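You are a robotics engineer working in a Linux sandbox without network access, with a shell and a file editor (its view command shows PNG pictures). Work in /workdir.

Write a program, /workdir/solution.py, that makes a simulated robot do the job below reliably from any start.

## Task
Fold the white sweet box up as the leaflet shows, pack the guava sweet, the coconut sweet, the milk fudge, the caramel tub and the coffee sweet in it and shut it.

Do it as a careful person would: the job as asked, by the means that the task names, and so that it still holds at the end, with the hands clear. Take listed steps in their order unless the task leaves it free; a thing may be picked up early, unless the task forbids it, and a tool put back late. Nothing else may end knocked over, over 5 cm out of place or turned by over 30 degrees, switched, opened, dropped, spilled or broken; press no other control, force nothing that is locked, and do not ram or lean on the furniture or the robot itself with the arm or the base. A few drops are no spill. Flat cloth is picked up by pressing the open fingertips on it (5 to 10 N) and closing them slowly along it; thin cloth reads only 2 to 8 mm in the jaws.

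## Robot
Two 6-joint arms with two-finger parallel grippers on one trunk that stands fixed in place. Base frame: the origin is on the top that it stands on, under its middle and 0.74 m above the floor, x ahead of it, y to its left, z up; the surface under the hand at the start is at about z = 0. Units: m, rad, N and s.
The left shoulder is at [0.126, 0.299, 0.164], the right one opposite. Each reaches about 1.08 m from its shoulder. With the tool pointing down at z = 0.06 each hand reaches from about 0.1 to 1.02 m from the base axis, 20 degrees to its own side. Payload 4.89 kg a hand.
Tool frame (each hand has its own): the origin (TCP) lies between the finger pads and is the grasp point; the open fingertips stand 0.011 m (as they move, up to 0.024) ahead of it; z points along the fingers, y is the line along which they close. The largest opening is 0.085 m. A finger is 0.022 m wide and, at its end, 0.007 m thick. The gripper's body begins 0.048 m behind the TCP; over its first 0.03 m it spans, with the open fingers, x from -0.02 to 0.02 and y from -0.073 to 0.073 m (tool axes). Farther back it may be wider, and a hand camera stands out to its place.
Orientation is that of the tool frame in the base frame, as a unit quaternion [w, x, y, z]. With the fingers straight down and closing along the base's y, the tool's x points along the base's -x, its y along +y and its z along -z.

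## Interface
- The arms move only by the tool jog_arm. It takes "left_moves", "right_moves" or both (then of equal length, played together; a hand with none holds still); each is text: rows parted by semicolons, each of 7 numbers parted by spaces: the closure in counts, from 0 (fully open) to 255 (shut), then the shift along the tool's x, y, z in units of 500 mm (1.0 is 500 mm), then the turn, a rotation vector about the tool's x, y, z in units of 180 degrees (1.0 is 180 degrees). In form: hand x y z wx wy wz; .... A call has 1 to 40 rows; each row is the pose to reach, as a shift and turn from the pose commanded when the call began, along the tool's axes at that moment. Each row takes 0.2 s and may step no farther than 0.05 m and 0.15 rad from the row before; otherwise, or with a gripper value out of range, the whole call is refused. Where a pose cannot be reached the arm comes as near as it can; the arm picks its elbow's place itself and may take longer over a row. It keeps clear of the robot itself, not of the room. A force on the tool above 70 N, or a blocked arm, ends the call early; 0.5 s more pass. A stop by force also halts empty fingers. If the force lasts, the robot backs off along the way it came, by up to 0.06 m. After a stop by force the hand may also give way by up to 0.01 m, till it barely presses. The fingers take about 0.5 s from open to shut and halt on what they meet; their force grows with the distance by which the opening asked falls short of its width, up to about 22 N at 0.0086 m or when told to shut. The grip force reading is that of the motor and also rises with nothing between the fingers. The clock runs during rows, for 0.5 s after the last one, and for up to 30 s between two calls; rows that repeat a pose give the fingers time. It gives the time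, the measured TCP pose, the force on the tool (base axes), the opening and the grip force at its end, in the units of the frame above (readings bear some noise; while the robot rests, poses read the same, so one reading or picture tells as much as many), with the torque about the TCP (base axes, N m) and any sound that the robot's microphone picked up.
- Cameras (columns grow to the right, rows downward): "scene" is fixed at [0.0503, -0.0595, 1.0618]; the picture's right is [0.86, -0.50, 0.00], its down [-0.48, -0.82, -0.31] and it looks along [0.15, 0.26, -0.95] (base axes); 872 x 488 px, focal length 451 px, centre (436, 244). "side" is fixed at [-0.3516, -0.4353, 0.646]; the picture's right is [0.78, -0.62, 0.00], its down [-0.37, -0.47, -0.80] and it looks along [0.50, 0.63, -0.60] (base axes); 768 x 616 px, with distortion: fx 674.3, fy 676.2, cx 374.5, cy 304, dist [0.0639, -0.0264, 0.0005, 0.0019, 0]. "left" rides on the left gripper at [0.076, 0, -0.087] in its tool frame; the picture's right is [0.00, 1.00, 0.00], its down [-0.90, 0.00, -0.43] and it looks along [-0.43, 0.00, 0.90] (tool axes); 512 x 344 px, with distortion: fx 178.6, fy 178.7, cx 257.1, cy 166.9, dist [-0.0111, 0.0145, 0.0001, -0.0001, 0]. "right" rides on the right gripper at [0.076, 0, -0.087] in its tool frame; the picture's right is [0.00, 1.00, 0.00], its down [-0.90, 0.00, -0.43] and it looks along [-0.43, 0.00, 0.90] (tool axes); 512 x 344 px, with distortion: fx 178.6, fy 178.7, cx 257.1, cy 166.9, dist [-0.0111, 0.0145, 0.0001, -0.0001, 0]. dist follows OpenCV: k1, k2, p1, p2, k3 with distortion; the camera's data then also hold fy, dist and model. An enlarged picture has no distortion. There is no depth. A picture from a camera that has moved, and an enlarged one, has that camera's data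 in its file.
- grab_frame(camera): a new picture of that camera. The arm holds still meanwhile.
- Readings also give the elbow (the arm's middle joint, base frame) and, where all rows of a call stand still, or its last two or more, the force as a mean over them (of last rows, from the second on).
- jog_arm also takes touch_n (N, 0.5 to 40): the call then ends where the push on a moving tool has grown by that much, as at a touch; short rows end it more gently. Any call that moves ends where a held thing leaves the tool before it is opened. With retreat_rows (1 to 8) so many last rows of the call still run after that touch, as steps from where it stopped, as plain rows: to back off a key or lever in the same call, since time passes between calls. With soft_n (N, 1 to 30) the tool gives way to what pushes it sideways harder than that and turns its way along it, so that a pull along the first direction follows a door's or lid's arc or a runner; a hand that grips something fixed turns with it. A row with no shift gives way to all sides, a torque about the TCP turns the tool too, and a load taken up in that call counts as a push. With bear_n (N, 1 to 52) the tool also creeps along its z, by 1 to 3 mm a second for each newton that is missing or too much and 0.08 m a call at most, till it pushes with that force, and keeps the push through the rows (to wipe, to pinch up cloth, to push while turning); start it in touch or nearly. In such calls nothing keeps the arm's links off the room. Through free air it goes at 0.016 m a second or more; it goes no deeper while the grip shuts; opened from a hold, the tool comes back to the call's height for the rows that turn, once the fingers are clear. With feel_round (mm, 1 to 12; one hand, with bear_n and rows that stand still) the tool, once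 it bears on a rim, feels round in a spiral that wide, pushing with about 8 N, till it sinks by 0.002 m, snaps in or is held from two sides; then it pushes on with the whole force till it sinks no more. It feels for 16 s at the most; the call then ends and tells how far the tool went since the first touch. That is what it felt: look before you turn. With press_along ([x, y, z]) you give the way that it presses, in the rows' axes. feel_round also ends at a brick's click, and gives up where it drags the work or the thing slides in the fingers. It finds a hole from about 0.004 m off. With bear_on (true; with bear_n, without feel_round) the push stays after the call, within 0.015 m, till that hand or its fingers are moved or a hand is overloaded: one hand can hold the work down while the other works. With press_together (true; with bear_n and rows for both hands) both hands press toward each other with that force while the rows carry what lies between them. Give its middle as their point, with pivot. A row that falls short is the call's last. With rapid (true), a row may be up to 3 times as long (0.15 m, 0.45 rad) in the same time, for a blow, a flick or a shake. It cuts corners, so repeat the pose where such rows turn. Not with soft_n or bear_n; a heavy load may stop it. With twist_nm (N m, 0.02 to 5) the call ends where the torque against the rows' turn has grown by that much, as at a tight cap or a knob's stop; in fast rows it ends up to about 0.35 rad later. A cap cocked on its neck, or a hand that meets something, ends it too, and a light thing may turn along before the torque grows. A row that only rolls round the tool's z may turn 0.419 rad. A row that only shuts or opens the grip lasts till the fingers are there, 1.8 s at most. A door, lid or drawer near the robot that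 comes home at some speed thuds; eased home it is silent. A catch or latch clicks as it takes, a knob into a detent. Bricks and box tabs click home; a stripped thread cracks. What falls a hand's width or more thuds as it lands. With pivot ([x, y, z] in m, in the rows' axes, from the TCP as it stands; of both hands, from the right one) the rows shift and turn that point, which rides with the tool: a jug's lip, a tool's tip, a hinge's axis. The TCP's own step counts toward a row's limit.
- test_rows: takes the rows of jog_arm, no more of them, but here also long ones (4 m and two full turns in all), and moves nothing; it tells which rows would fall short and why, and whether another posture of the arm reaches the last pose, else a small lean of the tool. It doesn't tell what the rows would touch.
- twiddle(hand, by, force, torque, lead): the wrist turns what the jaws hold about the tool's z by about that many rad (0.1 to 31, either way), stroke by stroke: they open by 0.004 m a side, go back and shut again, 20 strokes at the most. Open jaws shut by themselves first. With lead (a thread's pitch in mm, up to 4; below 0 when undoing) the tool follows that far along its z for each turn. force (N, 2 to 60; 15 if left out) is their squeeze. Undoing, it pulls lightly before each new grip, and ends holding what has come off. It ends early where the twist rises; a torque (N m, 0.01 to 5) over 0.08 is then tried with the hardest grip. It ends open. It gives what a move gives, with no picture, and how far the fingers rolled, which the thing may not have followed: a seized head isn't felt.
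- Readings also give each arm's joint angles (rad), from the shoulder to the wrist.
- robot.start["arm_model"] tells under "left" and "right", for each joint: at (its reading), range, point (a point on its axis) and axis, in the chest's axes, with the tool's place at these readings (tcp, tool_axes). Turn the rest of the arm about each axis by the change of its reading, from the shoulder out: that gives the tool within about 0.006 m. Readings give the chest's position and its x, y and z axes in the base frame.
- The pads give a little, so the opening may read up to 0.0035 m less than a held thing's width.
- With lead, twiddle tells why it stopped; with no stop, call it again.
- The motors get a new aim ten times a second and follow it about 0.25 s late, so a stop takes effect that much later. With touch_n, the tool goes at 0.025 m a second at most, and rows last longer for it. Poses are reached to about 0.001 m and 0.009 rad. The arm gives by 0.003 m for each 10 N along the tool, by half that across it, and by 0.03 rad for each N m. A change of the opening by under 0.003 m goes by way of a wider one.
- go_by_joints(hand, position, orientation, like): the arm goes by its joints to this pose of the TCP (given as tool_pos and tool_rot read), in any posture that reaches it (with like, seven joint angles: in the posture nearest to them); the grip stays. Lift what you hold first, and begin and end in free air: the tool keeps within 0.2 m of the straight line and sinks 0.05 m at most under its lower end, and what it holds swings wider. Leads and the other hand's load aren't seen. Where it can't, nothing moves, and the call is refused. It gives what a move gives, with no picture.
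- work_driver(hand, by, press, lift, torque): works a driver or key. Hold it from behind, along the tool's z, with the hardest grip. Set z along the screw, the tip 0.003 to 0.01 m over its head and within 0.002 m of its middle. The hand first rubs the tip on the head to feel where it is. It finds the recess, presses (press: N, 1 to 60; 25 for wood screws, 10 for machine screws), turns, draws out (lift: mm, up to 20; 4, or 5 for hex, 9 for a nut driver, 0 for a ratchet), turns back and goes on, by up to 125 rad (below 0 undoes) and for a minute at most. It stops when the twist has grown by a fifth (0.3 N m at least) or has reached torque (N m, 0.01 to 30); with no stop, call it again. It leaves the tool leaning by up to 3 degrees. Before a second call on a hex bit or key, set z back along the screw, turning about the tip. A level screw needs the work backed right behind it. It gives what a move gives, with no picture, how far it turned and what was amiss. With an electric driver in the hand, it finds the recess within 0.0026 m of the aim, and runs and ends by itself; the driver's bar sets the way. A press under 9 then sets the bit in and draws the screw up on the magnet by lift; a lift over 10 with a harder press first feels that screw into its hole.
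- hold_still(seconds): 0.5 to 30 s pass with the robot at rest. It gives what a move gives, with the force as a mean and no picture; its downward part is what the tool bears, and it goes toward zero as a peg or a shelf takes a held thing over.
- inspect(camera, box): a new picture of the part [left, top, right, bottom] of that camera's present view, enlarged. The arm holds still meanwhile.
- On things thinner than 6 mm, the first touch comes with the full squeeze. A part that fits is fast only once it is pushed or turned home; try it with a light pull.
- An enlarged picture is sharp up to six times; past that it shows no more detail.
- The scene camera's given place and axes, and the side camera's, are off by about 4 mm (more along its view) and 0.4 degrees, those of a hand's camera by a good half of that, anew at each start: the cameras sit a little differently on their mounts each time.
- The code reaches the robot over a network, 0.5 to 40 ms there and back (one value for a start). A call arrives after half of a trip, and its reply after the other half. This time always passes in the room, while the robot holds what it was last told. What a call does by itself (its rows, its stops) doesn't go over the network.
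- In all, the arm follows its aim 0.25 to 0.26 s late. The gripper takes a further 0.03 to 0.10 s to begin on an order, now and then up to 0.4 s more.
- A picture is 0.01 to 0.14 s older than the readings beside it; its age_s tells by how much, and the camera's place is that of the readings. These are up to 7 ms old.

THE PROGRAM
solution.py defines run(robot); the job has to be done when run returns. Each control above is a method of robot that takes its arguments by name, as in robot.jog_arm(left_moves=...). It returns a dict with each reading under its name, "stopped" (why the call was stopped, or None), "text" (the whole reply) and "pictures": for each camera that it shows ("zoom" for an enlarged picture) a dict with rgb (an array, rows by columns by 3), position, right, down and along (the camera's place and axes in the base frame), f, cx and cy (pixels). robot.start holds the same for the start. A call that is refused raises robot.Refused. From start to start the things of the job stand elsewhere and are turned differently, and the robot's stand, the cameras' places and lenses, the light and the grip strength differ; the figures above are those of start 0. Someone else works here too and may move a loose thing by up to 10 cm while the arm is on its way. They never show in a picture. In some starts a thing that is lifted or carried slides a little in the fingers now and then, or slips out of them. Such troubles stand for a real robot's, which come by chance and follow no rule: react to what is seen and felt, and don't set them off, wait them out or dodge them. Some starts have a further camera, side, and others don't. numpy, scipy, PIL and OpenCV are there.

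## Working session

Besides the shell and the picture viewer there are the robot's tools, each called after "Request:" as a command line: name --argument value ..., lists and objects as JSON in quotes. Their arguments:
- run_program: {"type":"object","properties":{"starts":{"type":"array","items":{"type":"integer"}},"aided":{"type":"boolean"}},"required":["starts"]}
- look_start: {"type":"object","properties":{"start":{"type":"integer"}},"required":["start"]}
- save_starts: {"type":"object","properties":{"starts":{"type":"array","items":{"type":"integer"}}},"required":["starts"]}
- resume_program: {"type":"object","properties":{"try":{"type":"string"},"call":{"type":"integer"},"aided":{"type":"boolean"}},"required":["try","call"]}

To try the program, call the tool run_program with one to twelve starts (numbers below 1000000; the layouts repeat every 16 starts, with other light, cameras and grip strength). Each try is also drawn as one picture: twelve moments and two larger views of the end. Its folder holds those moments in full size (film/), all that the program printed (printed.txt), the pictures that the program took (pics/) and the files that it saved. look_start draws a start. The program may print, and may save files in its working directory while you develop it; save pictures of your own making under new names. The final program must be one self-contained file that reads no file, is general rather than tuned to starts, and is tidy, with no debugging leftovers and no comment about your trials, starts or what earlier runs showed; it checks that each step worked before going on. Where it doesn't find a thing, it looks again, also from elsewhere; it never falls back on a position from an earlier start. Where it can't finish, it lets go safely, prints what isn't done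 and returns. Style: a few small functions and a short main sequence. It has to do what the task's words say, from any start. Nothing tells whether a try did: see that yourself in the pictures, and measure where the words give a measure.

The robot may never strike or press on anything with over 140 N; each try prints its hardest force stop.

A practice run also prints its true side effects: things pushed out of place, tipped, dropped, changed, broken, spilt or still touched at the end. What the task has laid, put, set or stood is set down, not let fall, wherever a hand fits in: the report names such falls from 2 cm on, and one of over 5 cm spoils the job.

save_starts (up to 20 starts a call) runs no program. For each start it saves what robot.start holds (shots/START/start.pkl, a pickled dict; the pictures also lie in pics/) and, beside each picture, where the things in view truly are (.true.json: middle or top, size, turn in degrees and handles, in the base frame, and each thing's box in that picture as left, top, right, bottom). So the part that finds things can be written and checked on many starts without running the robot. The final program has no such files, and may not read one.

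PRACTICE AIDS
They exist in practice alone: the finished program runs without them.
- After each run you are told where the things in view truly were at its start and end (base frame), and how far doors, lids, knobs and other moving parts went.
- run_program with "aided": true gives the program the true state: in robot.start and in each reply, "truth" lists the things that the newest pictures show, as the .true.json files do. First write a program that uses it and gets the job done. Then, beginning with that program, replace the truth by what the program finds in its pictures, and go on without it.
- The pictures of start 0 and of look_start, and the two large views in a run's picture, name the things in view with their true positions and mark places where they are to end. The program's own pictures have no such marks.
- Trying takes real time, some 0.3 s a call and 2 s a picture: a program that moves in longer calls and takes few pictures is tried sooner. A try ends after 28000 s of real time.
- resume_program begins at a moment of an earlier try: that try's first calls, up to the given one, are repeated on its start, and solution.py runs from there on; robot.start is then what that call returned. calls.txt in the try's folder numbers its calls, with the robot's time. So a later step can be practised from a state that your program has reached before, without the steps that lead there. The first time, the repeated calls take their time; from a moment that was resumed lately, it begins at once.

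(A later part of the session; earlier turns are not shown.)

```bash
cd /workdir; cat src/c_fold.py src/z_dev.py src/d_main0.py
```

```text
# ---------------------------------------------------------------- holding and carrying

PARK = {"left": TABLE.tool(-190, 200, 120, -90, -10), "right": TABLE.tool(215, 130, 130, 90, 5)}
JAWS_ACROSS_WALL = {"left": -90, "right": 90}


def park(arms, hand):
    arms.rise(hand)
    arms.go(hand, PARK[hand])


def pin(arms, hand, box, x, y, posture, depth=6.5):
    """Hold the base down with the shut fingers; posture is (yaw, lean_x, lean_y) on the table."""
    spot = Frame(*box.point(x, y, 0)[:2], 0)
    touch = spot.tool(0, 0, 3, *posture)
    inward = touch[1][:, 2] / -touch[1][2, 2] * [0.75, 0.75, 1] / 1000
    arms.go(hand, *[spot.tool(0, 0, z, *posture) for z in (85, 10, 7, 5, 3)],
            *[shifted(touch, inward * mm) for mm in (2, 4, 3 + depth)], STAY)
    say(arms, 'pin', hand)  # dev
    require(arms.force(hand)[2] > 4 and arms.tips(hand)[2] < 0.02, "the base is not held down")


def pinch(arms, hand, what, *way, least=1.5, most=5.5):
    """Go along way, shut the jaws at its end and check that card is between them."""
    arms.go(hand, *way[:-1], shut(way[-1]), STAY, STAY)
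    say(arms, 'pinch ' + what, hand)  # dev
    require(least < arms.gap(hand) < most, f"the {what} is not between the fingers")


def frames_through(box, *goals):
    frames = []
    for goal in goals:
        count = 1 + int(abs(goal.yaw - box.yaw) / 6)
        frames += [Frame(*(box.origin + (goal.origin - box.origin) * k)[:2], box.yaw + (goal.yaw - box.yaw) * k)
                   for k in np.arange(1, count + 1) / count]
        box = goal
    return frames


class WallGrip:
    """One hand's grip on its side wall, at y along it, by which the box is slid and turned."""

    def __init__(self, arms, hand, box, y, lean_y, lean):
        self.arms, self.hand, self.box, self.y, self.lean_y, self.lean = arms, hand, box, y, lean_y, lean
        pinch(arms, hand, "side wall", self.pose(box, 85, 40), STAY, *[self.pose(box, 22, gap) for gap in (40, 20, 8, 3)])

    def pose(self, box, height, gap, lean=None, out=0):
        side = SIDE[self.hand]
        position, axes, grip = box.tool(0, 0, height, JAWS_ACROSS_WALL[self.hand], 0, self.lean_y, gap)
        tilt = box.axes @ about("y", side * (self.lean if lean is None else lean)) @ box.axes.T
        return box.point(side * (91.5 + out), self.y, 1.5) + tilt @ (position - box.origin), tilt @ axes, grip

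    def carry(self, *goals, lean=None):
        frames = frames_through(self.box, *goals)
        leans = np.linspace(self.lean, self.lean if lean is None else lean, len(frames) + 1)[1:]
        self.arms.go(self.hand, *[shut(self.pose(frame, 22, 3, k)) for frame, k in zip(frames, leans)], STAY, step=0.015)
        say(self.arms, 'carried', self.hand)  # dev
        self.box, self.lean = frames[-1], leans[-1]
        return self.box

    def release(self):
        out = 10 - self.lean / 2
        self.arms.go(self.hand, self.pose(self.box, 22, 12), self.pose(self.box, 22, 44, out=out), STAY,
                     self.pose(self.box, 85, 44, out=out))
        say(self.arms, 'released', self.hand)  # dev


def front_grip(box, z, gap):
    return box.tool(40, 81, z, 180, 20, 0, gap)


def grip_front(arms, box):
    pinch(arms, "right", "front wall", front_grip(box, 80, 40), STAY,
          *[front_grip(box, 18, gap) for gap in (40, 16, 9)], least=7, most=12)


def carry_by_front(arms, box, goal):
    arms.go("right", *[shut(front_grip(frame, 18, 9)) for frame in frames_through(box, goal)], STAY, step=0.01)
    say(arms, 'carried', 'right')  # dev
    return goal


def release_front(arms, box):
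    arms.go("right", front_grip(box, 18, 36), STAY, front_grip(box, 80, 36))


# ---------------------------------------------------------------- walls and ears

def feel_edge(arms, hand, hinge, length, at, push):
    """Set the fingertip down beyond a flat panel and push on its edge.

    hinge has x pointing out along the panel, and at(r, z) is the finger's pose against it.
    Gives how much farther out than thought the edge lies, and the r and z of the push.
    """
    z = -0.3
    arms.go(hand, at(length + 7, 70), STAY, *[at(length + 7, height) for height in (8, 5, 3, 1, z)], STAY)
    while arms.force(hand)[2] < 1.2 and z > -2.5:
        z -= 0.6
        arms.go(hand, at(length + 7, z), STAY, STAY)
    r = length - 1.5
    for _ in range(8):
        arms.go(hand, at(r, z), STAY, STAY, step=0.003)
        force = arms.force(hand) @ hinge.axes[:, 0]
        if force > push:
            free = at(length, z)
            log('   edge', round(float(hinge.local(arms.pose(hand)[0])[0] - hinge.local(free[0])[0]), 1), 'r', round(r - length, 1), 'f', round(force, 1), 'z', round(z, 1))  # dev
            return hinge.local(arms.pose(hand)[0])[0] - hinge.local(free[0])[0], r, z
        r -= (1.5 * push - force) / 3.5
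    raise Failed("the panel's edge is not felt")


def fold_wall(arms, hand, box, y, lean_y, lean):
    """Lever a side wall up by its edge, then crease it well past upright so that it stays."""
    side, length = SIDE[hand], 49
    hinge = box.moved(side * 91.5, y, 90 - 90 * side)

    def at(r, z, lean=-3):
        return hinge.tool(r + 4.6, 0, z, 90, lean, lean_y * side)

    off, _, z = feel_edge(arms, hand, hinge, length, at, 8)
    hinge, box = hinge.moved(off, 0), box.moved(side * off, 0)
    arms.go(hand, *[at(length * cos(a) - 3, 0.97 * length * sin(a) + z) for a in (0, 2, 5, 9, 14, 20, 27, 33)], STAY)
    say(arms, 'first', hand)  # dev
    arms.go(hand, at(length + 4, 0.4 * length), at(length + 4, 1.5), at(length - 1, 1.5), step=0.015)
    arms.go(hand, *[at(length * cos(a) - 3, length * (sin(a) - 0.2) + 1.5) for a in (12, 16, 22, 30, 40, 50, 60)], STAY)
    say(arms, 'second', hand)  # dev
    arms.go(hand, *[at(r, z, lean) for r, z in ((-15, 33), (-35, 24), (-41, 14), (-43, 9), (-43, 6))], STAY, step=0.012)
    say(arms, 'over', hand)  # dev
    arms.wait(6)
    arms.go(hand, *[at(r, z, lean) for r, z in ((-35, 24), (-12, 34), (12, 36), (12, 75))], step=0.02)
    say(arms, 'set', hand)  # dev
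    return box


def fold_ear(arms, hand, box, end, lean_y, lean_out):
    """Sweep an ear round against the inside of its wall, pinch the crease, and set the wall upright."""
    side = SIDE[hand]

    def at(inward, beyond, gap, lean=0, z=15):
        """The inner finger's place from the ear's hinge."""
        return box.tool(side * (91.5 - inward + gap / 2), end * (81 + beyond), z,
                        JAWS_ACROSS_WALL[hand], side * lean_out * lean, lean_y, gap)

    arms.go(hand, at(-63, 38, 8, 1, 75), STAY, at(-63, 38, 8, 1), STAY)
    say(arms, 'beside', hand)  # dev
    arms.go(hand, at(-32, 44, 8, 1), at(-8, 46, 20, 1), at(14, 42, 38, 1), at(34, 26, 60, 1),
            at(33, 8, 60, 0.6), at(31, -10, 58, 0.2), at(26, -27, 52), STAY, step=0.012)
    say(arms, 'swept', hand)  # dev
    arms.go(hand, at(15, -27, 28), at(8, -27, 14), at(5, -27, 8), STAY, STAY, STAY)
    say(arms, 'pinched', hand)  # dev
    require(6.5 < arms.gap(hand) < 12, "an ear is not folded in")
    arms.go(hand, *[at(gap - 4, -27, gap) for gap in (24, 38, 52, 62, 70)], STAY, STAY, step=0.015)
    say(arms, 'opened', hand)  # dev
    arms.go(hand, at(60, -30, 70), at(60, -30, 70, z=45), at(52, -22, 70, z=75), step=0.015)
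    say(arms, 'ear', hand)  # dev


def raise_front(arms, box):
    """Lift the front panels by their outer edge till the wall stands; gives the wall's hinge."""
    hand, length = "right", 104
    hinge = box.moved(12, 84, 90)

    def at(r, z, roll=0):
        return hinge.tool(r + 5.4, 0, z, 85, -2, roll)

    off, r, z = feel_edge(arms, hand, hinge, length, at, 6)
    hinge, r = hinge.moved(off, 0), r - off
    arms.go(hand, at(r, z + 1, 10), at(r, z + 2, 20), at(r - 0.5, z + 3, 30), STAY, STAY)
    say(arms, 'rolled', hand)  # dev
    for angles in ((8, 12, 16), (20, 25, 30), (36, 42, 48), (54, 60, 66)):
        bends = [(a, a + min(a, 22)) for a in angles]
        arms.go(hand, *[at(r - length + 51 * cos(a) + 53 * cos(b) + 1.5 * sin(b), z + 51 * sin(a) + 53 * sin(b) - 11, 30)
                        for a, b in bends], STAY, step=0.008)
        say(arms, f'up{angles[-1]}', hand)  # dev
    return hinge


def roll_over(arms, hinge):
    """Fold the rim and the inner wall down over the ears and press the tabs into their slots."""
    hand = "right"

    def at(r, z, gap=0, lean=0):
        """The place of the inner finger's face."""
        axes = hinge.axes @ about("y", lean) @ about("z", 90) @ DOWN
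        return jaws(hinge.point(r + gap / 2 * cos(lean), 0, z - gap / 2 * sin(lean)), axes[:, 2], axes[:, 1], gap)

    arms.go(hand, at(10, 86), at(-11, 84, 0, 8), at(-27, 77, 0, 12), STAY, step=0.01)
    say(arms, 'up', hand)  # dev
    arms.go(hand, *[at(-27, 77, gap, 12 - gap / 10) for gap in range(6, 49, 6)], STAY)
    for place in ((-33, 68.7, 48, 7), (-36.5, 56, 48, 6), (-35.6, 43.4, 42, 4), (-30.5, 32, 35, 2),
                  (-27, 22, 31), (-27, 13, 31), (-24, 8, 27)):
        arms.go(hand, at(*place), STAY, step=0.006)
        say(arms, f'at{place[1]}', hand)  # dev
        require(arms.force(hand)[2] < 22, "the inner wall does not go down")
    for z in (10, 13, 16, 19):      # rising helps the tabs over the base
        arms.go(hand, shut(at(-25.5, z, 27)), STAY, STAY)
        say(arms, 'squeeze', hand)  # dev
        if arms.gap(hand) < 12:
            break
    require(arms.gap(hand) < 12, "the inner wall does not close on the ears")
    arms.go(hand, at(-16, z, 30), STAY, STAY, STAY, at(-18, 75, 30))
    say(arms, 'open', hand)  # dev
    arms.go(hand, *[hinge.tool(-5, 12, z, 90) for z in (75, 75, 75, 57)])
    for z in (52, 49, 46, 43):
        arms.go(hand, hinge.tool(-5, 12, z, 90), STAY, STAY)
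        say(arms, f'rim{z}', hand)  # dev
    arms.rise(hand, 35)


# ---------------------------------------------------------------- the lid

def lid_frame(box, back, bend):
    """The lid's hinge and axes, with the back wall raised by back and the lid bent on by bend."""
    return box.point(0, -84 - 49 * cos(back), 1.5 + 49 * sin(back)), box.axes @ about("x", -back - bend)


def on_flap(box, back, bend, fold, r, gap, x=0):
    hinge, lid = lid_frame(box, back, bend)
    flap = lid @ about("x", -fold)
    return jaws(hinge + (lid @ [x, -158, 0] - flap[:, 1] * r) / 1000, flap[:, 1], flap[:, 2], gap)


def raise_lid(arms, box):
    """Crease the back wall by swinging the lid up by its flap; it springs back to about half-way."""
    hand = "left"
    pinch(arms, hand, "lid flap", on_flap(box, 0, 0, 0, 70, 60), STAY, on_flap(box, 0, 0, 0, 18, 60), on_flap(box, 0, 0, 0, 18, 3))
    arms.go(hand, *[shut(on_flap(box, a, min(a / 2, 14), min(0, 51 - a), 18, 3)) for a in range(10, 91, 10)], STAY, step=0.03)
    say(arms, 'lid up', hand)  # dev
    arms.wait(3)
    arms.go(hand, *[shut(on_flap(box, a, a / 5 - 4, min(0, 51 - a), 18, 3)) for a in (80, 70, 60, 50, 45)], STAY, step=0.03)
    arms.go(hand, on_flap(box, 45, 5, 0, 18, 85), STAY, on_flap(box, 45, 5, 0, 70, 85))
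    say(arms, 'free', hand)  # dev


def fold_wing(arms, box, side):
    hand = "left"
    hinge, lid = lid_frame(box, 45, 5)

    def at(fold, gap=3, off=0):
        wing = lid @ about("y", -side * fold)
        along = wing @ about("z", side * 10)[:, 1]
        tips = hinge + (lid @ [side * 88, -116, 0] + wing[:, 0] * side * 36 - along * off) / 1000
        return jaws(tips, along, -side * wing[:, 2], gap)

    pinch(arms, hand, "lid wing", at(0, 85, 95), STAY, at(0, 85), at(0))
    arms.go(hand, *[shut(at(a)) for a in (*range(8, 145, 8), 151, 158)], STAY, turn=0.14)
    say(arms, 'rolled', hand)  # dev
    arms.wait(12)
    arms.go(hand, *[shut(at(a)) for a in range(150, 105, -8)], STAY, turn=0.14)
    arms.go(hand, at(102, 30), at(94, 30), STAY, at(94, 30, 95))
    say(arms, 'free', hand)  # dev


def fold_flap(arms, box):
    """Crease the flap only part of the way: its spring is what keeps the lid shut."""
    hand = "left"

    def at(back, fold, r=22, gap=3):
        return on_flap(box, back, 3, fold, r, gap, x=40)

    pinch(arms, hand, "lid flap", at(42, 0, 75, 85), at(42, -32, 70, 85), STAY, at(42, -32, 22, 85), at(42, -32))
    arms.go(hand, *[shut(at(np.interp(a, (40, 100), (42, 28)), a)) for a in np.linspace(-24, 100, 18)], STAY, turn=0.14)
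    say(arms, 'bent', hand)  # dev
    arms.wait(3)
    arms.go(hand, *[shut(at(np.interp(a, (65, 100), (38, 28)), a)) for a in np.linspace(100, 65, 6)],
            at(38, 60, 22, 40), STAY, at(38, 60, 75, 40))
    say(arms, 'free', hand)  # dev


def behind_lid(box, back, bend, along, rise, off=0):
    """The shut fingers, raised by rise, with their tips on the lid's outer face."""
    hinge, lid = lid_frame(box, back, bend)
    axes = box.axes @ about("x", -rise)
    depth = 1.5 + off + 4.2 * abs(cos(back + bend - rise))
    return jaws(hinge + lid @ [0, -along, -depth] / 1000, axes[:, 1], axes[:, 2])


def on_lid(box, slope, beyond, tilt, gap=0, off=0):
    """One finger on top of the nearly shut lid, beyond mm short of its front edge."""
    hinge, lid = lid_frame(box, 88, 92 - slope)
    axes = lid @ about("x", tilt)
    tips = hinge + (lid @ [0, beyond - 158, -1.5] + axes[:, 2] * gap / 2 - axes[:, 1] * off) / 1000
    return jaws(tips, axes[:, 1], axes[:, 2], gap)


def astride_flap(box, slope, fold, tilt, off=0):
    """One finger on the lid and the other on the flap's face, 24 mm below its crease."""
    beyond = -24 * cos(tilt + fold) / cos(tilt)
    return on_lid(box, slope, beyond, tilt, beyond * sin(tilt) + 24 * sin(tilt + fold) + 3, off)


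def lower_lid(arms, box):
    """The left hand pushes the lid over while the right one keeps the box from sliding."""
    def fence(off, z):
        return box.tool(0, 94.4 + off, z, 90, 0, 40)

    arms.go("right", fence(30, 100), STAY, fence(10, 18), fence(0, 18), STAY)
    say(arms, 'fence', 'right')  # dev
    arms.go("left", behind_lid(box, 35, 0, 250, 8), behind_lid(box, 0, 0, 230, 0, 10), behind_lid(box, 0, 0, 140, 0, 10),
            behind_lid(box, 20, 0, 120, 0), behind_lid(box, 45, 0, 100, 8), STAY)
    for stretch in (((60, 5), (75, 10), (88, 15), (90, 25), (90, 37)), ((90, 47),), ((90, 54), (90, 60), (90, 66))):
        arms.go("left", *[behind_lid(box, back, bend, np.interp(bend, (25, 66), (100, 70)), (back + bend - 5) / 5)
                          for back, bend in stretch], STAY, step=0.015)
        say(arms, f's{stretch[-1]}', 'left')  # dev
        require(np.linalg.norm(arms.force("left")) < 12, "the lid does not come down")
    arms.go("right", fence(30, 45), fence(60, 100), box.tool(0, 130, 125, 0, 0, 10, 60))


def tuck_flap(arms, box):
    """The right hand bends the flap in behind the front wall and presses the lid home."""
    hand, axes = "right", box.axes @ about("x", -25)

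    def fence(y, z):
        return jaws(box.point(0, y, z), axes[:, 1], axes[:, 2])

    arms.go(hand, *[astride_flap(box, 24, 58, 68, off) for off in (25, 8, 2)], STAY)
    say(arms, 'on lid', hand)  # dev
    arms.go("left", behind_lid(box, 90, 66, 50, 30, 12), fence(-105, 75), fence(-100, 36), fence(-92, 36), fence(-88, 36), STAY)
    for place in ((23, 60, 67), (22, 70, 60), (21, 82, 51), (20, 93, 43), (19, 103, 36), (16, 103, 36), (13, 103, 36), (11.5, 101, 37)):
        arms.go(hand, astride_flap(box, *place), STAY, STAY)
        say(arms, f'v{place}', hand)  # dev
    arms.go(hand, on_lid(box, 11, 23, 50, 36), on_lid(box, 10, 24, 70, 36), on_lid(box, 9, 25, 88, 30), on_lid(box, 9, 25, 88), STAY)
    for slope in (5, 2, 0):
        arms.go(hand, on_lid(box, slope, 25, 90 - slope), STAY)
        say(arms, f'press{slope}', hand)  # dev
    arms.wait(5)
    arms.go("left", fence(-120, 40), fence(-200, 100))
    arms.go(hand, on_lid(box, 0, 25, 90, 0, 20), STAY, on_lid(box, 0, 25, 90, 0, 90))
    say(arms, 'off', hand)  # dev


def log(*a):
    with open('log.txt', 'a') as f: print(*a, file=f)
def truth_line(r, m=False):
    out = []
    for t in r.get('truth') or []:
        n = t['name']
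        if n == 'white sweet box': out.append(f"BOX {[round(v*1000*k) for v, k in zip(t['centre'], (1, -1 if m else 1, 1))]} {((-t['yaw'] if m else t['yaw'] - 180) + 135) % 360 - 135:.0f} t{t['tilt']}")
        elif 'now' in t and abs(t['now']) > 0.7: out.append(f"{''.join(w[0] for w in n[16:].split())}={t['now']:.0f}")
    return '; '.join(out[:1] + sorted(out[1:]))
def thing(r, n): return next((t for t in r.get('truth') or [] if t['name'] == n), None)
def extra(r):
    keys = ('time', 'left_', 'right_', 'chest', 'left joints', 'right joints', 'head')
    return ' | '.join(l for l in r['text'].split('\n') if l and not l.startswith(keys) and 'stops so far' not in l)
def say(arms, tag, h):
    L = arms.now
    log(f"[{L['time']:.1f}] {tag} {h[0]}: p={np.round(arms.pose(h)[0]*1000).astype(int).tolist()} F={np.round(arms.force(h),1).tolist()} w={arms.gap(h):.1f} || {truth_line(L, arms.flip[1] < 0)}".replace(', ', ','))
def keep(arms, **more):
    import json
    r = arms.now
    if extra(r) and not more: log(f"   [{r['time']:.1f}] !", extra(r)[:170])
    d = {k: v for k, v in r.items() if k not in ('pictures', 'text')}
    d.update(flip=arms.flip, goal=arms.goal, aim=arms.aim, same={h: arms.aim[h] is arms.goal[h] for h in HANDS}, **more)
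    with open('states.txt', 'a') as f: print(json.dumps(d, default=lambda a: np.asarray(a).tolist()), file=f)
def restore(arms):
    import glob, json
    L = arms.now
    if L['time'] <= 0: return
    for f in sorted(glob.glob('/workdir/runs/*/states.txt'))[::-1]:
        m = [r for r in map(json.loads, open(f)) if 'aim' in r and abs(r['time'] - L['time']) < 0.3 and all(np.abs(np.array(r[h + '_tool_pos']) - L[h + '_tool_pos']).max() < 5e-4 for h in HANDS)]
        if m:
            m = m[-1]; un = lambda v: (np.array(v[0]), np.array(v[1]), v[2])
            if m.get('flip', [1, 1])[1] < 0: arms.mirror()
            arms.goal = {h: un(v) for h, v in m['goal'].items()}
            arms.aim = {h: arms.goal[h] if m['same'][h] else un(v) for h, v in m['aim'].items()}
            log('restored', f); return
    log('NOT restored')


# ---------------------------------------------------------------- aided stand-ins
def snap(arms, tag, box):
    for h in HANDS:
        r = arms.robot.grab_frame(camera=arms.real[h]); arms.now = r
        cam = r['pictures'][arms.real[h]]; keep(arms, tag=tag, cam=h)
        P = np.array([box.point(x, y, z) for x in (-150, 150) for y in (-200, 200) for z in (0, 50)]) * arms.flip - cam['position']
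        d = np.maximum(P @ cam['along'], 0.02); uv = np.stack([P @ cam['right'] / d, P @ cam['down'] / d], 1) * cam['f'] + [cam['cx'], cam['cy']]
        lo = np.clip(uv.min(0), 0, [400, 260]); hi = np.clip(uv.max(0), lo + 80, [512, 344])
        arms.now = arms.robot.inspect(camera=arms.real[h], box=[int(v) for v in (*lo, *hi)]); keep(arms, tag=tag, cam=h + ' zoom')
def see(arms, tag, guess=None):
    t = thing(arms.now, 'white sweet box')
    if hasattr(arms.robot, 'worst') and guess: return guess
    box = Frame(*(t['centre'] * arms.flip)[:2], ((t['yaw'] - 180 if arms.flip[1] > 0 else -t['yaw']) + 135) % 360 - 135)
    if SNAP and not hasattr(arms.robot, 'worst'): snap(arms, tag, box)
    return box
SNAP = True
SWEETS = {"guava sweet": (36, (-30, 30), 20), "coconut sweet": (48, (-52, -31), 20), "milk fudge": (44, (0, -31), 10),
          "caramel tub": (48, (52, -31), 0), "coffee sweet": (34, (30, 30), 20)}
def board_edge(arms):
    t = thing(arms.robot.start, 'sweets board'); a = np.radians((t['yaw'] % 180) - 90) * arms.flip[1]; c = t['centre'] * arms.flip
    return min(c[0] - 0.036 - np.tan(a) * (y - c[1]) for y in np.clip([0.05, 0.35], c[1] - 0.22, c[1] + 0.22))
def pack(arms, box, name):
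    width, slot, lean = SWEETS[name]
    def find():
        t = thing(arms.now, name) or thing(arms.robot.start, name)
        return Frame(*(t['centre'] * arms.flip)[:2], (0 if width == 48 else (t['yaw'] * arms.flip[1] + 45) % 90 - 45) - 90)
    sweet = find(); place = box.moved(*slot); lean = lean if sweet.origin[1] < 0.4 else 20
    def at(F, z, gap=width): return F.tool(0, 0, z, 0, lean, 0, gap)
    arms.go('right', at(sweet, 100, width + 22), STAY)
    if SNAP and not hasattr(arms.robot, 'worst'):
        arms.now = arms.robot.grab_frame(camera=arms.real['right']); keep(arms, tag=name, cam='right')
    sweet = find()
    pinch(arms, 'right', name, at(sweet, 100, width + 22), at(sweet, 12, width + 22), at(sweet, 12), least=width - 4, most=width + 4)
    arms.go('right', shut(at(sweet, 95)), shut(at(place, 95)), STAY); say(arms, 'above', 'right')
    arms.go('right', *[shut(at(place, z)) for z in (20, 12, 10)], STAY); say(arms, 'down', 'right')
    arms.go('right', at(place, 10, width + 7), STAY, STAY, at(place, 95, width + 7))
PIN_RIGHT = (30, -25, (160, 24, -10)); PIN_LEFT = (-35, 12, (-25, -25, 0)); PIN_TURNED = (-10, -66, (-88, -37, 0))
def bring_blank(arms, x):
    for i in range(9):
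        box = see(arms, 'blank'); turned = box.yaw > 90; box = box.moved(0, 0, -180 * turned)
        goal = np.array([min(box.origin[0], x), 0.19 + 0.0012 * box.yaw, 0]); d = goal - box.origin
        if np.linalg.norm(d) < 0.008: return box, turned
        pin(arms, 'right', box, *PIN_RIGHT, depth=1)
        arms.go('right', shifted(arms.goal['right'], d / 0.8), STAY, step=0.012); say(arms, 'drag', 'right')
        arms.rise('right')
SURVEY = {'left': TABLE.tool(300, 200, 250, 0, 20, 0, 85), 'right': TABLE.tool(300, -200, 250, 0, 20, 0, 85)}
def job(arms):
    for h in sorted(HANDS, key=lambda h: -abs(arms.pose(h)[0][1]) if False else abs(arms.pose(h)[0][1])): arms.go(h, SURVEY[h], STAY)
    if see(arms, 'survey').origin[1] < 0: arms.mirror()
    edge = board_edge(arms); ax = min(0.03, edge - 0.178); bx = min(0.03, edge - 0.218); px = min(0.1, edge - 0.112); log('edge', edge)
    arms.go('left', TABLE.tool(100, 150, 220, -30), TABLE.tool(-100, 170, 170, -60), PARK['left'])
    arms.go('right', TABLE.tool(290, 0, 220, 45), PARK['right'])
    box, turned = bring_blank(arms, ax)
    if turned:
        pin(arms, 'right', box, *PIN_RIGHT); see(arms, 'pinned r', box); box = fold_wall(arms, 'left', box, 27, -13, 8); park(arms, 'right'); arms.go('right', TABLE.tool(300, -50, 200, 90))
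        g = WallGrip(arms, 'left', box, 0, 0, 10); g.carry(Frame(min(bx, 0), 0.235, 30), Frame(min(bx, 0), 0.235, 140), Frame(ax, 0.195, 180)); g.release()
        arms.go('left', TABLE.tool(100, 150, 170, 30), TABLE.tool(-100, 170, 170, -60), PARK['left']); arms.go('right', PARK['right'])
        box = see(arms, 'half turned', Frame(ax, 0.195, 0))
    pin(arms, 'right', box, *PIN_RIGHT); box = see(arms, 'pinned', box); box = fold_wall(arms, 'left', box, 27, -13, 8); box = see(arms, 'wall1', box); park(arms, 'right')
    g = WallGrip(arms, 'left', box, -18, -10, 6); box = g.carry(Frame(ax, 0.192, 0), lean=1); g.release()
    pin(arms, 'left', box, *PIN_LEFT); box = see(arms, 'wall1 pinned', box); 
    if not turned: box = fold_wall(arms, 'right', box, -45, 0, 3); box = see(arms, 'wall2', box)
    arms.go('left', shifted(arms.goal['left'], -arms.goal['left'][1][:, 2] * 0.005)); fold_ear(arms, 'right', box, -1, 0, 12)
    park(arms, 'left'); g = WallGrip(arms, 'right', box, 35, 8, 21); box = see(arms, 'ear1', box)
    fold_ear(arms, 'left', box, -1, 6, 15)
    box = g.carry(Frame(ax, 0.153, 0)); box = see(arms, 'ear2', box)
    fold_ear(arms, 'left', box, 1, -12, 15)
    arms.go('left', PARK['left'], TABLE.tool(-250, 330, 150, -90, -10))
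    box = g.carry(Frame(min(ax, 0.02), 0.195, -15), Frame(min(bx, 0), 0.195, -45), Frame(min(bx, 0.01), 0.195, -70), Frame(bx, 0.205, -90), lean=2)
    g.release(); arms.go('right', TABLE.tool(200, 100, 100, 0))
    pin(arms, 'left', box, *PIN_TURNED); box = see(arms, 'turned', box)
    fold_ear(arms, 'right', box, 1, 10, 10); box = see(arms, 'ear4', box)
    roll_over(arms, raise_front(arms, box)); box = see(arms, 'front', box)
    grip_front(arms, box)
    arms.rise('left', 90); arms.go('left', TABLE.tool(-200, 215, 150, -90, -45), TABLE.tool(-330, 205, 100, -90, -70))
    box = carry_by_front(arms, box, Frame(0.03, 0.195, -90)); box = see(arms, 'held', box)
    raise_lid(arms, box); see(arms, 'lid', box); fold_wing(arms, box, -1); fold_wing(arms, box, 1); see(arms, 'wings', box); fold_flap(arms, box)
    arms.go('left', TABLE.tool(-280, 200, 260, -90, -70))
    box = carry_by_front(arms, box, Frame(px, 0.195, -90)); release_front(arms, box)
    arms.go('right', TABLE.tool(250, 150, 130, 0), TABLE.tool(280, 200, 130, -90)); box = see(arms, 'open', box)
    for n in SWEETS: pack(arms, box, n)
    box = see(arms, 'packed', box)
    lower_lid(arms, box); tuck_flap(arms, box); arms.wait(3); see(arms, 'shut', box); say(arms, 'end', 'right')
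def run(robot):
    arms = Arms(robot)
    try: job(arms)
    except Failed as e: log('FAILED', e); print('FAILED', e); say(arms, 'end', 'right'); say(arms, 'end', 'left')
```

```bash
cd /workdir; cat last.sh; ./last.sh 043_start6 200 | head -40; echo; ./last.sh 042_start13 200 | head -60
```

```text
#!/bin/bash
# last.sh run-glob [width] [grep]
cd /workdir; date; for d in $(ls -d runs/$1*/); do echo $d; grep -E "${3:-.}" $d/log.txt | sed -E 's/ +/ /g; s/\[ /[/g' | sed -E "s/(rbe|lbe|rfe|lfe|rs|ls|fw|wt|iw|llw|rlw)=(87|88|89|90|91|92|93|94);? ?//g" | cut -c1-${2:-200}; done
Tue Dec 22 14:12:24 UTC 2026
runs/043_start6/
edge 0.216
[16.2] pin r: p=[41,165,29] F=[-1.3,-6.1,11.1] w=0.0 || BOX [11,201,2] -18 t0
[17.7] drag r: p=[41,127,29] F=[0.1,5.1,11.3] w=0.0 || BOX [12,179,2] -18 t0
[21.4] pin r: p=[42,140,29] F=[2.1,-1.0,7.7] w=0.0 || BOX [11,178,2] -19 t0
[22.5] drag r: p=[42,130,29] F=[0.8,3.0,7.0] w=0.0 || BOX [11,171,2] -19 t0
[26.1] pin r: p=[40,135,29] F=[4.8,-8.9,24.6] w=0.0 || BOX [11,171,2] -19 t0
 edge 0.6 r -3.0 f 12.1 z -0.9
[35.1] first l: p=[-108,235,51] F=[-0.1,-0.1,-0.6] w=0.0 || BOX [11,172,2] -19 t0; rs=7
[38.7] second l: p=[-96,232,63] F=[-10.4,9.4,14.2] w=0.0 || BOX [12,173,1] -19 t0; rs=58
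[41.0] over l: p=[-40,210,39] F=[-14.1,8.8,21.5] w=0.0 || BOX [12,173,1] -19 t0; rbe=-78; rfe=-78; rs=161
[49.5] set l: p=[-88,229,101] F=[-0.4,0.4,-0.2] w=0.0 || BOX [12,173,2] -19 t0; rbe=-44; rfe=-44; rs=95
[56.2] pinch side wall l: p=[-89,182,50] F=[-1.2,0.6,2.6] w=2.6 || BOX [10,173,2] -19 t0; rbe=-44; rfe=-44; rs=84
[57.7] carried l: p=[-63,171,50] F=[-0.2,-0.1,4.0] w=3.2 || BOX [30,194,2] 0 t0; rbe=-44; rfe=-44; 
[59.4] released l: p=[-71,172,110] F=[0.4,0.6,-0.8] w=44.0 || BOX [30,195,2] 0 t0; rbe=-44; rfe=-44; 
[63.8] pin l: p=[-14,205,28] F=[-7.4,7.6,27.6] w=0.0 || BOX [31,194,2] 0 t0; rbe=-44; rfe=-44; 
 edge 1.3 r -1.5 f 8.1 z -0.9
[71.2] first r: p=[164,147,50] F=[0.8,0.1,0.2] w=0.0 || BOX [31,194,2] 0 t0; ls=5; rbe=-44; rfe=-44; 
[74.8] second r: p=[152,148,62] F=[9.4,-5.5,9.9] w=0.0 || BOX [30,193,1] -1 t0; ls=57; rbe=-44; rfe=-44; 
[77.2] over r: p=[89,149,39] F=[8.4,-4.5,19.0] w=0.0 || BOX [30,193,1] -1 t0; lbe=-74; lfe=-74; ls=160; rbe=-44; rfe=-44; 
[85.6] set r: p=[142,147,99] F=[-1.6,0.5,-0.4] w=0.0 || BOX [31,193,2] -1 t0; lbe=-44; ls=95; rbe=-44; rfe=-44; 
[88.2] beside r: p=[195,74,39] F=[0.1,0.1,-0.1] w=8.0 || BOX [31,193,2] -1 t0; lbe=-44; ls=95; rbe=-44; rfe=-44; 
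[91.9] swept r: p=[123,139,35] F=[0.5,-0.3,-0.3] w=52.1 || BOX [29,192,2] -1 t0; lbe=152; rbe=-44; rfe=-44; 
[94.0] pinched r: p=[120,138,38] F=[-4.5,1.7,-0.9] w=8.5 || BOX [32,192,2] -1 t0; lbe=172; rbe=-44; rfe=-44; 
[96.0] opened r: p=[91,138,31] F=[0.6,-0.4,0.8] w=69.9 || BOX [32,192,2] -1 t0; rbe=-44; rfe=-44; 
[97.7] ear r: p=[106,133,91] F=[0.0,0.4,-0.8] w=69.9 || BOX [32,192,2] -1 t0; rbe=-44; rfe=-44; 
[104.6] pinch side wall r: p=[140,232,47] F=[0.3,-0.4,5.6] w=2.8 || BOX [33,192,5] -1 t2; lfe=-40; ls=70; rfe=-44; 
[106.7] beside l: p=[-132,77,40] F=[-0.8,0.8,0.5] w=7.8 || BOX [33,192,5] -1 t2; lfe=-40; ls=70; rbe=-44; 
[110.4] swept l: p=[-60,140,37] F=[-2.9,-2.3,2.9] w=53.6 || BOX [35,191,5] -1 t2; bw=2; lfe=-39; ls=70; rbe=-15; rs=141
[112.5] pinched l: p=[-59,140,40] F=[-2.6,0.9,0.3] w=8.2 || BOX [35,191,5] -1 t2; bw=2; lfe=-39; ls=70; rbe=-15; rs=121
[114.5] opened l: p=[-29,140,33] F=[-0.4,-0.7,-0.7] w=70.0 || BOX [34,191,5] -1 t2; bw=2; lfe=-36; ls=70; rbe=-21; rs=95
[116.2] ear l: p=[-44,135,92] F=[0.8,0.1,0.3] w=70.0 || BOX [34,191,5] -1 t2; bw=2; lfe=-36; ls=70; rbe=-21; rs=95
[117.5] carried r: p=[139,192,46] F=[-0.2,0.3,0.5] w=2.8 || BOX [32,152,5] -1 t2; lfe=-34; ls=69; rbe=-21; rfe=-44; rs=95
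[119.8] beside l: p=[-134,269,40] F=[0.2,0.5,0.1] w=7.2 || BOX [32,152,5] -1 t2; lfe=-34; ls=69; rfe=-44; rs=95
[123.5] swept l: p=[-61,204,37] F=[-0.1,0.5,0.1] w=52.7 || BOX [33,148,4] 1 t1; iw=1; lfe=-24; ls=68; rfe=145; wt=1
[125.8] pinched l: p=[-59,202,42] F=[2.3,0.6,0.4] w=8.8 || BOX [32,148,5] 0 t1; iw=1; lfe=-24; ls=68; rfe=172; wt=1
[127.8] opened l: p=[-30,204,34] F=[0.7,0.0,0.4] w=70.4 || BOX [33,148,4] 0 t1; iw=1; lfe=-23; ls=68; wt=1
[129.5] ear l: p=[-45,209,93] F=[-0.3,-0.5,0.2] w=70.4 || BOX [33,148,4] 0 t1; iw=1; lfe=-24; ls=68; wt=1
[135.9] carried r: p=[36,113,48] F=[-0.7,0.0,-0.5] w=3.0 || BOX [-7,206,4] -90 t1; bw=-2; iw=1; lfe=-35; wt=1

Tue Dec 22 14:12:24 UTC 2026
runs/042_start13/
edge 0.20361610137242772
[15.8] pin r: p=[59,163,29] F=[2.3,-2.5,8.3] w=0.0 || BOX [32,201,2] -24 t0
[17.5] drag r: p=[50,115,29] F=[1.8,2.6,8.8] w=0.0 || BOX [26,169,2] -26 t0
[21.1] pin r: p=[52,130,29] F=[0.4,-4.1,9.7] w=0.0 || BOX [26,169,2] -26 t0
[22.1] drag r: p=[51,120,29] F=[-0.9,2.9,9.0] w=0.0 || BOX [25,162,2] -26 t0
[25.7] pin r: p=[51,124,29] F=[4.9,-8.6,25.3] w=0.0 || BOX [25,162,2] -26 t0
 edge 0.6 r -1.5 f 8.0 z -0.9
[33.8] first l: p=[-88,242,50] F=[-7.7,4.8,0.1] w=0.2 || BOX [25,163,2] -26 t0; rs=29
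[37.5] second l: p=[-74,236,63] F=[-9.7,10.6,12.0] w=0.2 || BOX [26,163,1] -27 t0; rs=56
[39.8] over l: p=[-21,209,39] F=[-14.9,12.0,25.7] w=0.2 || BOX [26,163,1] -27 t0; rbe=-79; rfe=-79; rs=162
[48.2] set l: p=[-66,231,101] F=[0.3,-0.8,0.2] w=0.2 || BOX [26,163,2] -27 t0; rbe=-44; rfe=-44; rs=95
[55.2] pinch side wall l: p=[-72,185,48] F=[0.3,0.1,0.0] w=2.9 || BOX [25,164,2] -26 t0; rbe=-44; rfe=-44; rs=84
[56.9] carried l: p=[-67,170,48] F=[-0.1,0.1,1.7] w=2.9 || BOX [25,193,2] 0 t0; rbe=-44; rfe=-44; 
[59.1] released l: p=[-78,171,109] F=[-0.4,0.4,-0.5] w=43.9 || BOX [25,193,2] 0 t0; rbe=-44; rfe=-44; 
[63.4] pin l: p=[-19,205,28] F=[-6.6,4.5,27.9] w=0.2 || BOX [26,193,2] 0 t0; rbe=-44; rfe=-44; 
 edge 0.1 r -2.9 f 9.1 z -0.9
[72.0] first r: p=[162,146,49] F=[8.8,-1.6,0.7] w=0.0 || BOX [25,192,2] -1 t0; ls=30; rbe=-44; rfe=-44; 
[75.7] second r: p=[147,147,63] F=[11.5,-6.8,13.5] w=0.0 || BOX [25,192,1] -1 t0; ls=62; rbe=-44; rfe=-44; 
[78.0] over r: p=[84,148,38] F=[8.8,-5.0,20.1] w=0.0 || BOX [25,192,1] -1 t0; lbe=-74; lfe=-74; ls=160; rbe=-44; rfe=-44; 
[86.4] set r: p=[135,147,100] F=[-0.3,-0.1,-1.0] w=0.0 || BOX [25,192,2] -1 t0; lbe=-44; rbe=-44; rfe=-44; 
[89.1] beside r: p=[189,73,34] F=[-0.1,-1.2,0.3] w=8.2 || BOX [25,192,2] -1 t0; lbe=-44; rbe=-44; rfe=-44; 
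[92.8] swept r: p=[118,138,29] F=[-0.8,-0.6,0.5] w=52.3 || BOX [24,192,2] -1 t0; lbe=152; lfe=-44; rbe=-44; rfe=-44; 
[94.9] pinched r: p=[115,138,32] F=[-5.1,1.0,-0.1] w=8.6 || BOX [27,192,2] -1 t0; lbe=172; lfe=-44; rbe=-44; rfe=-44; 
[98.9] ear r: p=[103,131,95] F=[-0.7,-0.2,0.0] w=52.2 || BOX [27,192,2] -1 t0; rbe=-44; rfe=-44; 
[105.8] pinch side wall r: p=[134,232,49] F=[0.6,-1.0,5.9] w=3.3 || BOX [27,194,5] -1 t2; lfe=-39; ls=70; rfe=-44; 
[108.0] beside l: p=[-138,75,33] F=[-0.7,-0.1,0.4] w=7.9 || BOX [27,194,5] -1 t2; lfe=-39; ls=70; rbe=-44; 
[111.7] swept l: p=[-66,139,29] F=[-0.4,-1.1,0.7] w=52.0 || BOX [27,194,5] -1 t2; bw=2; lfe=-38; ls=71; rbe=146; 
[113.8] pinched l: p=[-65,140,33] F=[0.9,0.4,-0.1] w=8.2 || BOX [26,194,5] -1 t2; bw=2; lfe=-38; ls=71; rbe=172; 
[118.3] ear l: p=[-49,135,93] F=[8.6,6.3,-4.0] w=55.8 || BOX [24,190,19] 0 t10; bw=2; fw=-1; lfe=-29; ls=78; rbe=111; rs=70
 [119.7] ! stopped in row 4 (left hand): the held thing left the tool; the commanded pose is now the measured one
[120.9] carried r: p=[133,191,47] F=[0.6,-0.6,2.8] w=3.1 || BOX [25,152,3] -1 t1; bw=1; fw=-1; lfe=-27; ls=70; rfe=-43; rs=77
[123.2] beside l: p=[-142,270,34] F=[1.0,0.2,-0.6] w=8.7 || BOX [25,152,4] -1 t1; fw=-1; lfe=-27; ls=70; rfe=-43; rs=77
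[126.9] swept l: p=[-67,203,30] F=[0.6,-0.3,0.6] w=52.0 || BOX [26,151,3] 0 t1; fw=-1; lfe=-28; ls=70; rfe=149; 
[128.8] pinched l: p=[-64,202,34] F=[3.8,-0.6,-0.3] w=8.0 || BOX [25,151,4] 0 t1; fw=-1; lfe=-27; ls=70; rfe=172; 
[132.7] ear l: p=[-52,210,97] F=[-0.2,-0.1,0.6] w=52.8 || BOX [25,152,3] -1 t1; fw=-1; lfe=-26; ls=70; 
[139.1] carried r: p=[24,111,49] F=[-0.6,-0.5,1.9] w=2.6 || BOX [-17,204,3] -90 t1; bw=1; fw=-1; lfe=-35; 
[140.9] released r: p=[22,100,110] F=[0.1,0.5,0.5] w=44.1 || BOX [-17,204,2] -90 t0; fw=-1; lfe=-35; 
[145.9] pin l: p=[-93,215,23] F=[-7.8,6.2,27.3] w=0.0 || BOX [-16,204,1] -90 t0; l=-1; lfe=-35; 
[147.8] beside r: p=[108,43,34] F=[-0.7,-0.6,-0.1] w=8.2 || BOX [-15,204,1] -90 t0; l=-1; lfe=-35; 
[151.6] swept r: p=[43,113,31] F=[1.1,-0.1,-0.2] w=52.2 || BOX [-15,203,1] -90 t0; l=-1; lfe=145; 
[153.9] pinched r: p=[44,114,35] F=[-0.5,-0.3,0.1] w=8.2 || BOX [-15,203,1] -90 t0; l=-1; lfe=172; 
[157.8] ear r: p=[48,127,97] F=[-0.2,0.5,-0.3] w=52.3 || BOX [-14,204,1] -89 t0; l=-1; 
 edge -0.1 r -2.8 f 6.5 z -0.3
[167.1] rolled r: p=[177,204,28] F=[5.6,-0.9,0.2] w=0.2 || BOX [-14,203,1] -90 t0; fw=2; iw=2; wt=2
[168.8] up16 r: p=[168,206,58] F=[9.5,-3.0,2.1] w=0.2 || BOX [-15,203,1] -89 t0; fw=9; iw=11; wt=11
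[170.8] up30 r: p=[151,205,83] F=[5.2,1.8,1.7] w=0.2 || BOX [-15,203,1] -90 t0; fw=18; iw=14; wt=25
[172.7] up48 r: p=[126,204,103] F=[2.9,1.0,1.3] w=0.2 || BOX [-15,203,1] -90 t0; fw=34; iw=13; wt=33
[174.6] up66 r: p=[95,205,115] F=[2.0,-2.0,2.4] w=0.2 || BOX [-15,203,1] -90 t0; fw=56; iw=11; wt=33
[177.1] up r: p=[48,194,102] F=[0.1,1.0,2.4] w=0.2 || BOX [-15,203,1] -90 t0; iw=10; wt=42
[180.6] at68.7 r: p=[62,193,88] F=[1.7,0.9,2.8] w=47.9 || BOX [-15,203,1] -90 t0; iw=11; wt=53
[181.9] at56 r: p=[59,193,75] F=[0.3,2.5,3.0] w=47.9 || BOX [-15,203,1] -90 t0; iw=11; wt=72
[183.0] at43.4 r: p=[56,193,65] F=[-0.8,-0.6,3.8] w=42.2 || BOX [-15,203,1] -90 t0; iw=11; 
[184.2] at32 r: p=[57,193,56] F=[0.7,-0.5,4.3] w=35.1 || BOX [-15,203,1] -90 t0; iw=27; wt=98
[185.3] at22 r: p=[58,193,47] F=[-1.7,0.3,5.4] w=31.8 || BOX [-15,203,1] -90 t0; iw=44; wt=98
[186.4] at13 r: p=[58,193,36] F=[-2.0,0.2,3.4] w=31.8 || BOX [-15,203,1] -90 t0; iw=53; wt=97
[187.3] at8 r: p=[59,193,32] F=[-2.4,0.6,3.3] w=27.0 || BOX [-15,203,1] -89 t0; iw=60; wt=97
[188.5] squeeze r: p=[64,192,33] F=[20.4,-4.6,5.5] w=9.3 || BOX [-16,203,1] -90 t0; iw=111; wt=69
[190.2] open r: p=[66,191,99] F=[0.8,-0.1,0.0] w=30.1 || BOX [-16,203,1] -90 t0; iw=101; wt=78
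```

```bash
cd /workdir; cat dev/tools.py; cat dev/mock.py; ls dev; ls runs/043_start6 runs/043_start6/pics | head -80; diff <(sed -n '/^def fold_ear/,/^def raise_front/p' runs/042_start13/solution.py) <(sed -n '/^def fold_ear/,/^def raise_front/p' solution.py)
```

```text
import sys, json, glob, pickle
sys.path.insert(0,'/workdir/dev')
from lib0 import *
def load(path):
    c=json.load(open(path.replace('.png','.json')))
    for k in ('position','right','down','along','dist'):
        if k in c: c[k]=np.array(c[k],float)
    c['rgb']=np.array(Image.open(path).convert('RGB')); return c
def ortho(cam,c,B,xr,yr,res,z=0.003):
    xs=np.arange(xr[0],xr[1],res); ys=np.arange(yr[0],yr[1],res)
    X,Y=np.meshgrid(xs,ys); P=np.stack([X,Y,0*X],-1)@B.T+[c[0],c[1],z]
    uv=project(cam,P).astype(np.float32)
    return cv2.remap(cam['rgb'],uv[...,0]-0.5,uv[...,1]-0.5,cv2.INTER_CUBIC), (uv[...,0]>2)&(uv[...,1]>2)&(uv[...,0]<cam['rgb'].shape[1]-2)&(uv[...,1]<cam['rgb'].shape[0]-2)
def montage(files,out,cols=3,w=None):
    ims=[Image.open(f).convert('RGB') for f in files]
    if w: ims=[i.resize((w,int(i.size[1]*w/i.size[0])),Image.LANCZOS) for i in ims]
    W=max(i.size[0] for i in ims); H=max(i.size[1] for i in ims)
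    M=Image.new('RGB',(W*cols,H*((len(ims)+cols-1)//cols)))
    from PIL import ImageDraw
    for k,(i,f) in enumerate(zip(ims,files)):
        ImageDraw.Draw(i).text((3,3),f.split('/')[-1],fill=(255,0,0)); M.paste(i,((k%cols)*W,(k//cols)*H))
    M.save(out)
HALF=[(0,-188),(31,-188),(33,-191),(65,-191),(67,-188),(85,-188),(88,-140),(88,-135),(93,-135),(93,-84),(94.5,-84),(94.5,-142),(128,-142),(138.5,-122),(138.5,-81),(140.5,-81),(140.5,81),(138.5,81),(138.5,117),(128,136.5),(94.5,136.5),(94.5,84),(92,84),(92,133),(88,133),(88,140),(98,143),(112,158),(128.5,184),(128.5,268),(88,284),(88,291),(83,291),(71,332),(0,332)]
OUT=np.array(HALF+[(-x,y) for x,y in HALF[::-1]])/1000
def truths(i):
    T={}
    for f in glob.glob(f'/workdir/shots/{i}/pics/*.true.json'):
        for t in json.load(open(f))['things']: T[t['name']]=t
    return T
"""kinematic stand-in for the robot: reports rows with little clearance"""
import sys, pickle, importlib.util, traceback
sys.path.insert(0,'/workdir/dev')
import kin
from tools import *
class Mock:
    class Refused(Exception): pass
    def __init__(s,i,lim=float(__import__('os').environ.get('LIM',0.03))):
        s.start=pickle.load(open(f'/workdir/shots/{i}/start.pkl','rb')); s.truth=list(truths(i).values()); s.start['truth']=s.truth
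        s.P={h:(np.array(s.start[h+'_tool_pos']),qmat(s.start[h+'_tool_rot'])) for h in ('left','right')}
        s.w={h:0.085 for h in s.P}; s.q={h:kin.ik(h,*s.P[h]) for h in s.P}; s.t=0; s.lim=lim; s.mock=True; s.n=0; s.worst=[]; s.rail=0.58 if i in (9,14) else 0.83
    def fake(s,h):
        names=[f.name for f in traceback.extract_stack()]
        if 'feel_edge' in names: return [20*np.sign(s.P[h][0][0]),0,2]
        return [0,0,10 if 'pin' in names else 0]
    def reply(s):
        r=dict(time=s.t,stopped=None,text='',truth=s.truth,pictures=s.start['pictures'])
        for h in s.P:
            r.update({h+'_tool_pos':list(s.P[h][0].round(4)),h+'_tool_rot':mquat(s.P[h][1]),h+'_contact_force':s.fake(h),h+'_torque':[0,0,0],h+'_grip_width':round(s.w[h],4),h+'_gripper_force':0,h+'_joint angles':kin.q7(s.q[h])})
        return r
    def jog_arm(s,left_moves=None,right_moves=None,**kw):
        rows={h:np.array([[float(v) for v in r.split()] for r in m.split(';')]) for h,m in (('left',left_moves),('right',right_moves)) if m}
        P0=dict(s.P); worst=(9,); s.n+=1
        n=len(next(iter(rows.values()))); assert n<=40
        if 'touch_n' in kw: n=max(1,int(n*0.6))
        for i in range(n):
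            for h,r in rows.items():
                p=P0[h][0]+P0[h][1]@r[i,1:4]*0.5; R=P0[h][1]@Rot.from_rotvec(r[i,4:]*np.pi).as_matrix()
                k=3 if kw.get('rapid') else 1
                rv=Rot.from_matrix(s.P[h][1].T@R).as_rotvec()
                assert np.linalg.norm(p-s.P[h][0])<=0.05*k and np.linalg.norm(rv)<=(0.419 if np.linalg.norm(rv[:2])<1e-3 else 0.15*k),'step'
                s.P[h]=(p,R); s.w[h]=0.085*(1-r[i,0]/255); q=kin.ik(h,p,R)
                if q is None: worst=min(worst,(-1,'noik',h,i,tuple(p.round(3))))
                else:
                    if np.abs(q-s.q[h]).max()>1.5: worst=min(worst,(-0.6,'jump J%d'%(np.abs(q-s.q[h]).argmax()+1),h,i,tuple(p.round(3))))
                    s.q[h]=q
            for h in rows:
                o='left' if h=='right' else 'right'
                c=kin.clear(h,s.q[h],s.w[h],other=kin.caps(o,s.q[o],s.w[o]),extra={'rail':(np.array([-2,s.rail,0.18]),np.array([0.8,s.rail,0.18]),0.04)}); worst=min(worst,(round(float(c[0]),3),c[1],h,i,tuple(s.P[h][0].round(3))))
        s.t+=0.2*n+0.5; hh=list(rows)[0]
        if 'bring_blank' in [f.name for f in traceback.extract_stack()] and abs(P0[hh][0][2]-s.P[hh][0][2])<1e-4:
            t=[t for t in s.truth if t['name']=='white sweet box'][0]; t['centre']=list(np.array(t['centre'])+0.8*(s.P[hh][0]-P0[hh][0]))
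        if worst[0]<s.lim and not (worst[1].endswith('table') and worst[4][0]<-0.13):
            fr=[f'{f.name}:{f.lineno}' for f in traceback.extract_stack() if 'solution' in f.filename or 'sol_' in f.filename]
            print('TIGHT',s.n,str(worst).replace('np.float64',''),[f for f in fr if not f.startswith(('run','go:','play'))][:3]); s.worst.append(worst)
        r=s.reply(); r['stopped']='touch' if 'touch_n' in kw else None; return r
    def hold_still(s,seconds): s.t+=seconds; return s.reply()
    def grab_frame(s,camera): return s.reply()
    def inspect(s,camera,box): return s.reply()
class Cut(Exception): pass
def loadsol(path):
    spec=importlib.util.spec_from_file_location('sol',path); m=importlib.util.module_from_spec(spec); spec.loader.exec_module(m); return m
if __name__=='__main__':
    import os; os.chdir('/tmp')
    m=loadsol('/workdir/solution.py')
    for a in sys.argv[1:]:
        if ':' in a:      # run:call  -> state saved by the program
            d,n=a.split(':'); d=glob.glob(f'/workdir/runs/{d}*')[0]
            S=[json.loads(l) for l in open(d+'/states.txt')]; S=S[-1] if n=='end' else min(S,key=lambda r:abs(r['time']-float(n)))
            r=Mock(int(d.split('start')[-1])%16); r.start.update(S); r.truth=list({t["name"]:t for t in r.truth+(S.get("truth") or [])}.values()); r.start["truth"]=r.truth
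            r.P={h:(np.array(S[h+'_tool_pos']),qmat(S[h+'_tool_rot'])) for h in r.P}; r.q={h:kin.ik(h,*r.P[h]) for h in r.P}; r.w={h:S[h+'_grip_width'] for h in r.P}
        else: r=Mock(int(a))
        m.require=lambda *a:None; m.run(r); print('start',a,'time',round(r.t),'calls',r.n)
e1.py
e10.py
e11.py
e12.py
e13.py
e14.py
e15.py
e16.py
e17.py
e18.py
e19.py
e2.py
e20.py
e21.py
e22.py
e23.py
e24.py
e25.py
e3.py
e4.py
e5.py
e6.py
e7.py
e8.py
e9.py
k1.py
k2.py
k3.py
k4.py
k5.py
k6.py
k7.py
k8.py
k9.py
kin.py
lib0.py
mock.py
o1.py
o2.py
o20.py
o21.py
o22.py
o23.py
o24.py
o2h.py
o3.py
o4.py
o5.py
o6.py
o7.py
o8.py
o9.py
opt.py
p1.py
p2.py
replay.py
side.py
stops.py
tools.py
runs/043_start6:
calls.txt
film
film.png
log.txt
pics
printed.txt
solution.py
states.txt

runs/043_start6/pics:
000_left.json
000_left.png
000_right.json
000_right.png
000_scene.json
000_scene.png
000_side.json
000_side.png
5c5
<     def at(inward, beyond, gap, z=9, lean=0):
---
>     def at(inward, beyond, gap, lean=0, z=15):
10c10
<     arms.go(hand, at(-63, 38, 8, 75, 1), STAY, at(-63, 38, 8, 9, 1), STAY)
---
>     arms.go(hand, at(-63, 38, 8, 1, 75), STAY, at(-63, 38, 8, 1), STAY)
12,13c12,13
<     arms.go(hand, at(-32, 44, 8, 9, 1), at(-8, 46, 20, 9, 1), at(14, 42, 38, 9, 1), at(34, 26, 60, 9, 1),
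<             at(33, 8, 60, 9, 0.6), at(31, -10, 58, 9, 0.2), at(26, -27, 52), STAY, step=0.012)
---
>     arms.go(hand, at(-32, 44, 8, 1), at(-8, 46, 20, 1), at(14, 42, 38, 1), at(34, 26, 60, 1),
>             at(33, 8, 60, 0.6), at(31, -10, 58, 0.2), at(26, -27, 52), STAY, step=0.012)
17,19c17,20
<     arms.go(hand, at(19, -27, 24), at(34, -27, 38), at(50, -25, 52), STAY, at(49, -25, 52, 44), at(40, -22, 52, 52),
<             at(34, -22, 52, 58), at(34, -27, 52, 38), at(49, -27, 52, 38), STAY, at(44, -27, 52, 40),
<             at(40, -20, 52, 75), step=0.015)
---
>     require(6.5 < arms.gap(hand) < 12, "an ear is not folded in")
>     arms.go(hand, *[at(gap - 4, -27, gap) for gap in (24, 38, 52, 62, 70)], STAY, STAY, step=0.015)
>     say(arms, 'opened', hand)  # dev
>     arms.go(hand, at(60, -30, 70), at(60, -30, 70, z=45), at(52, -22, 70, z=75), step=0.015)
```

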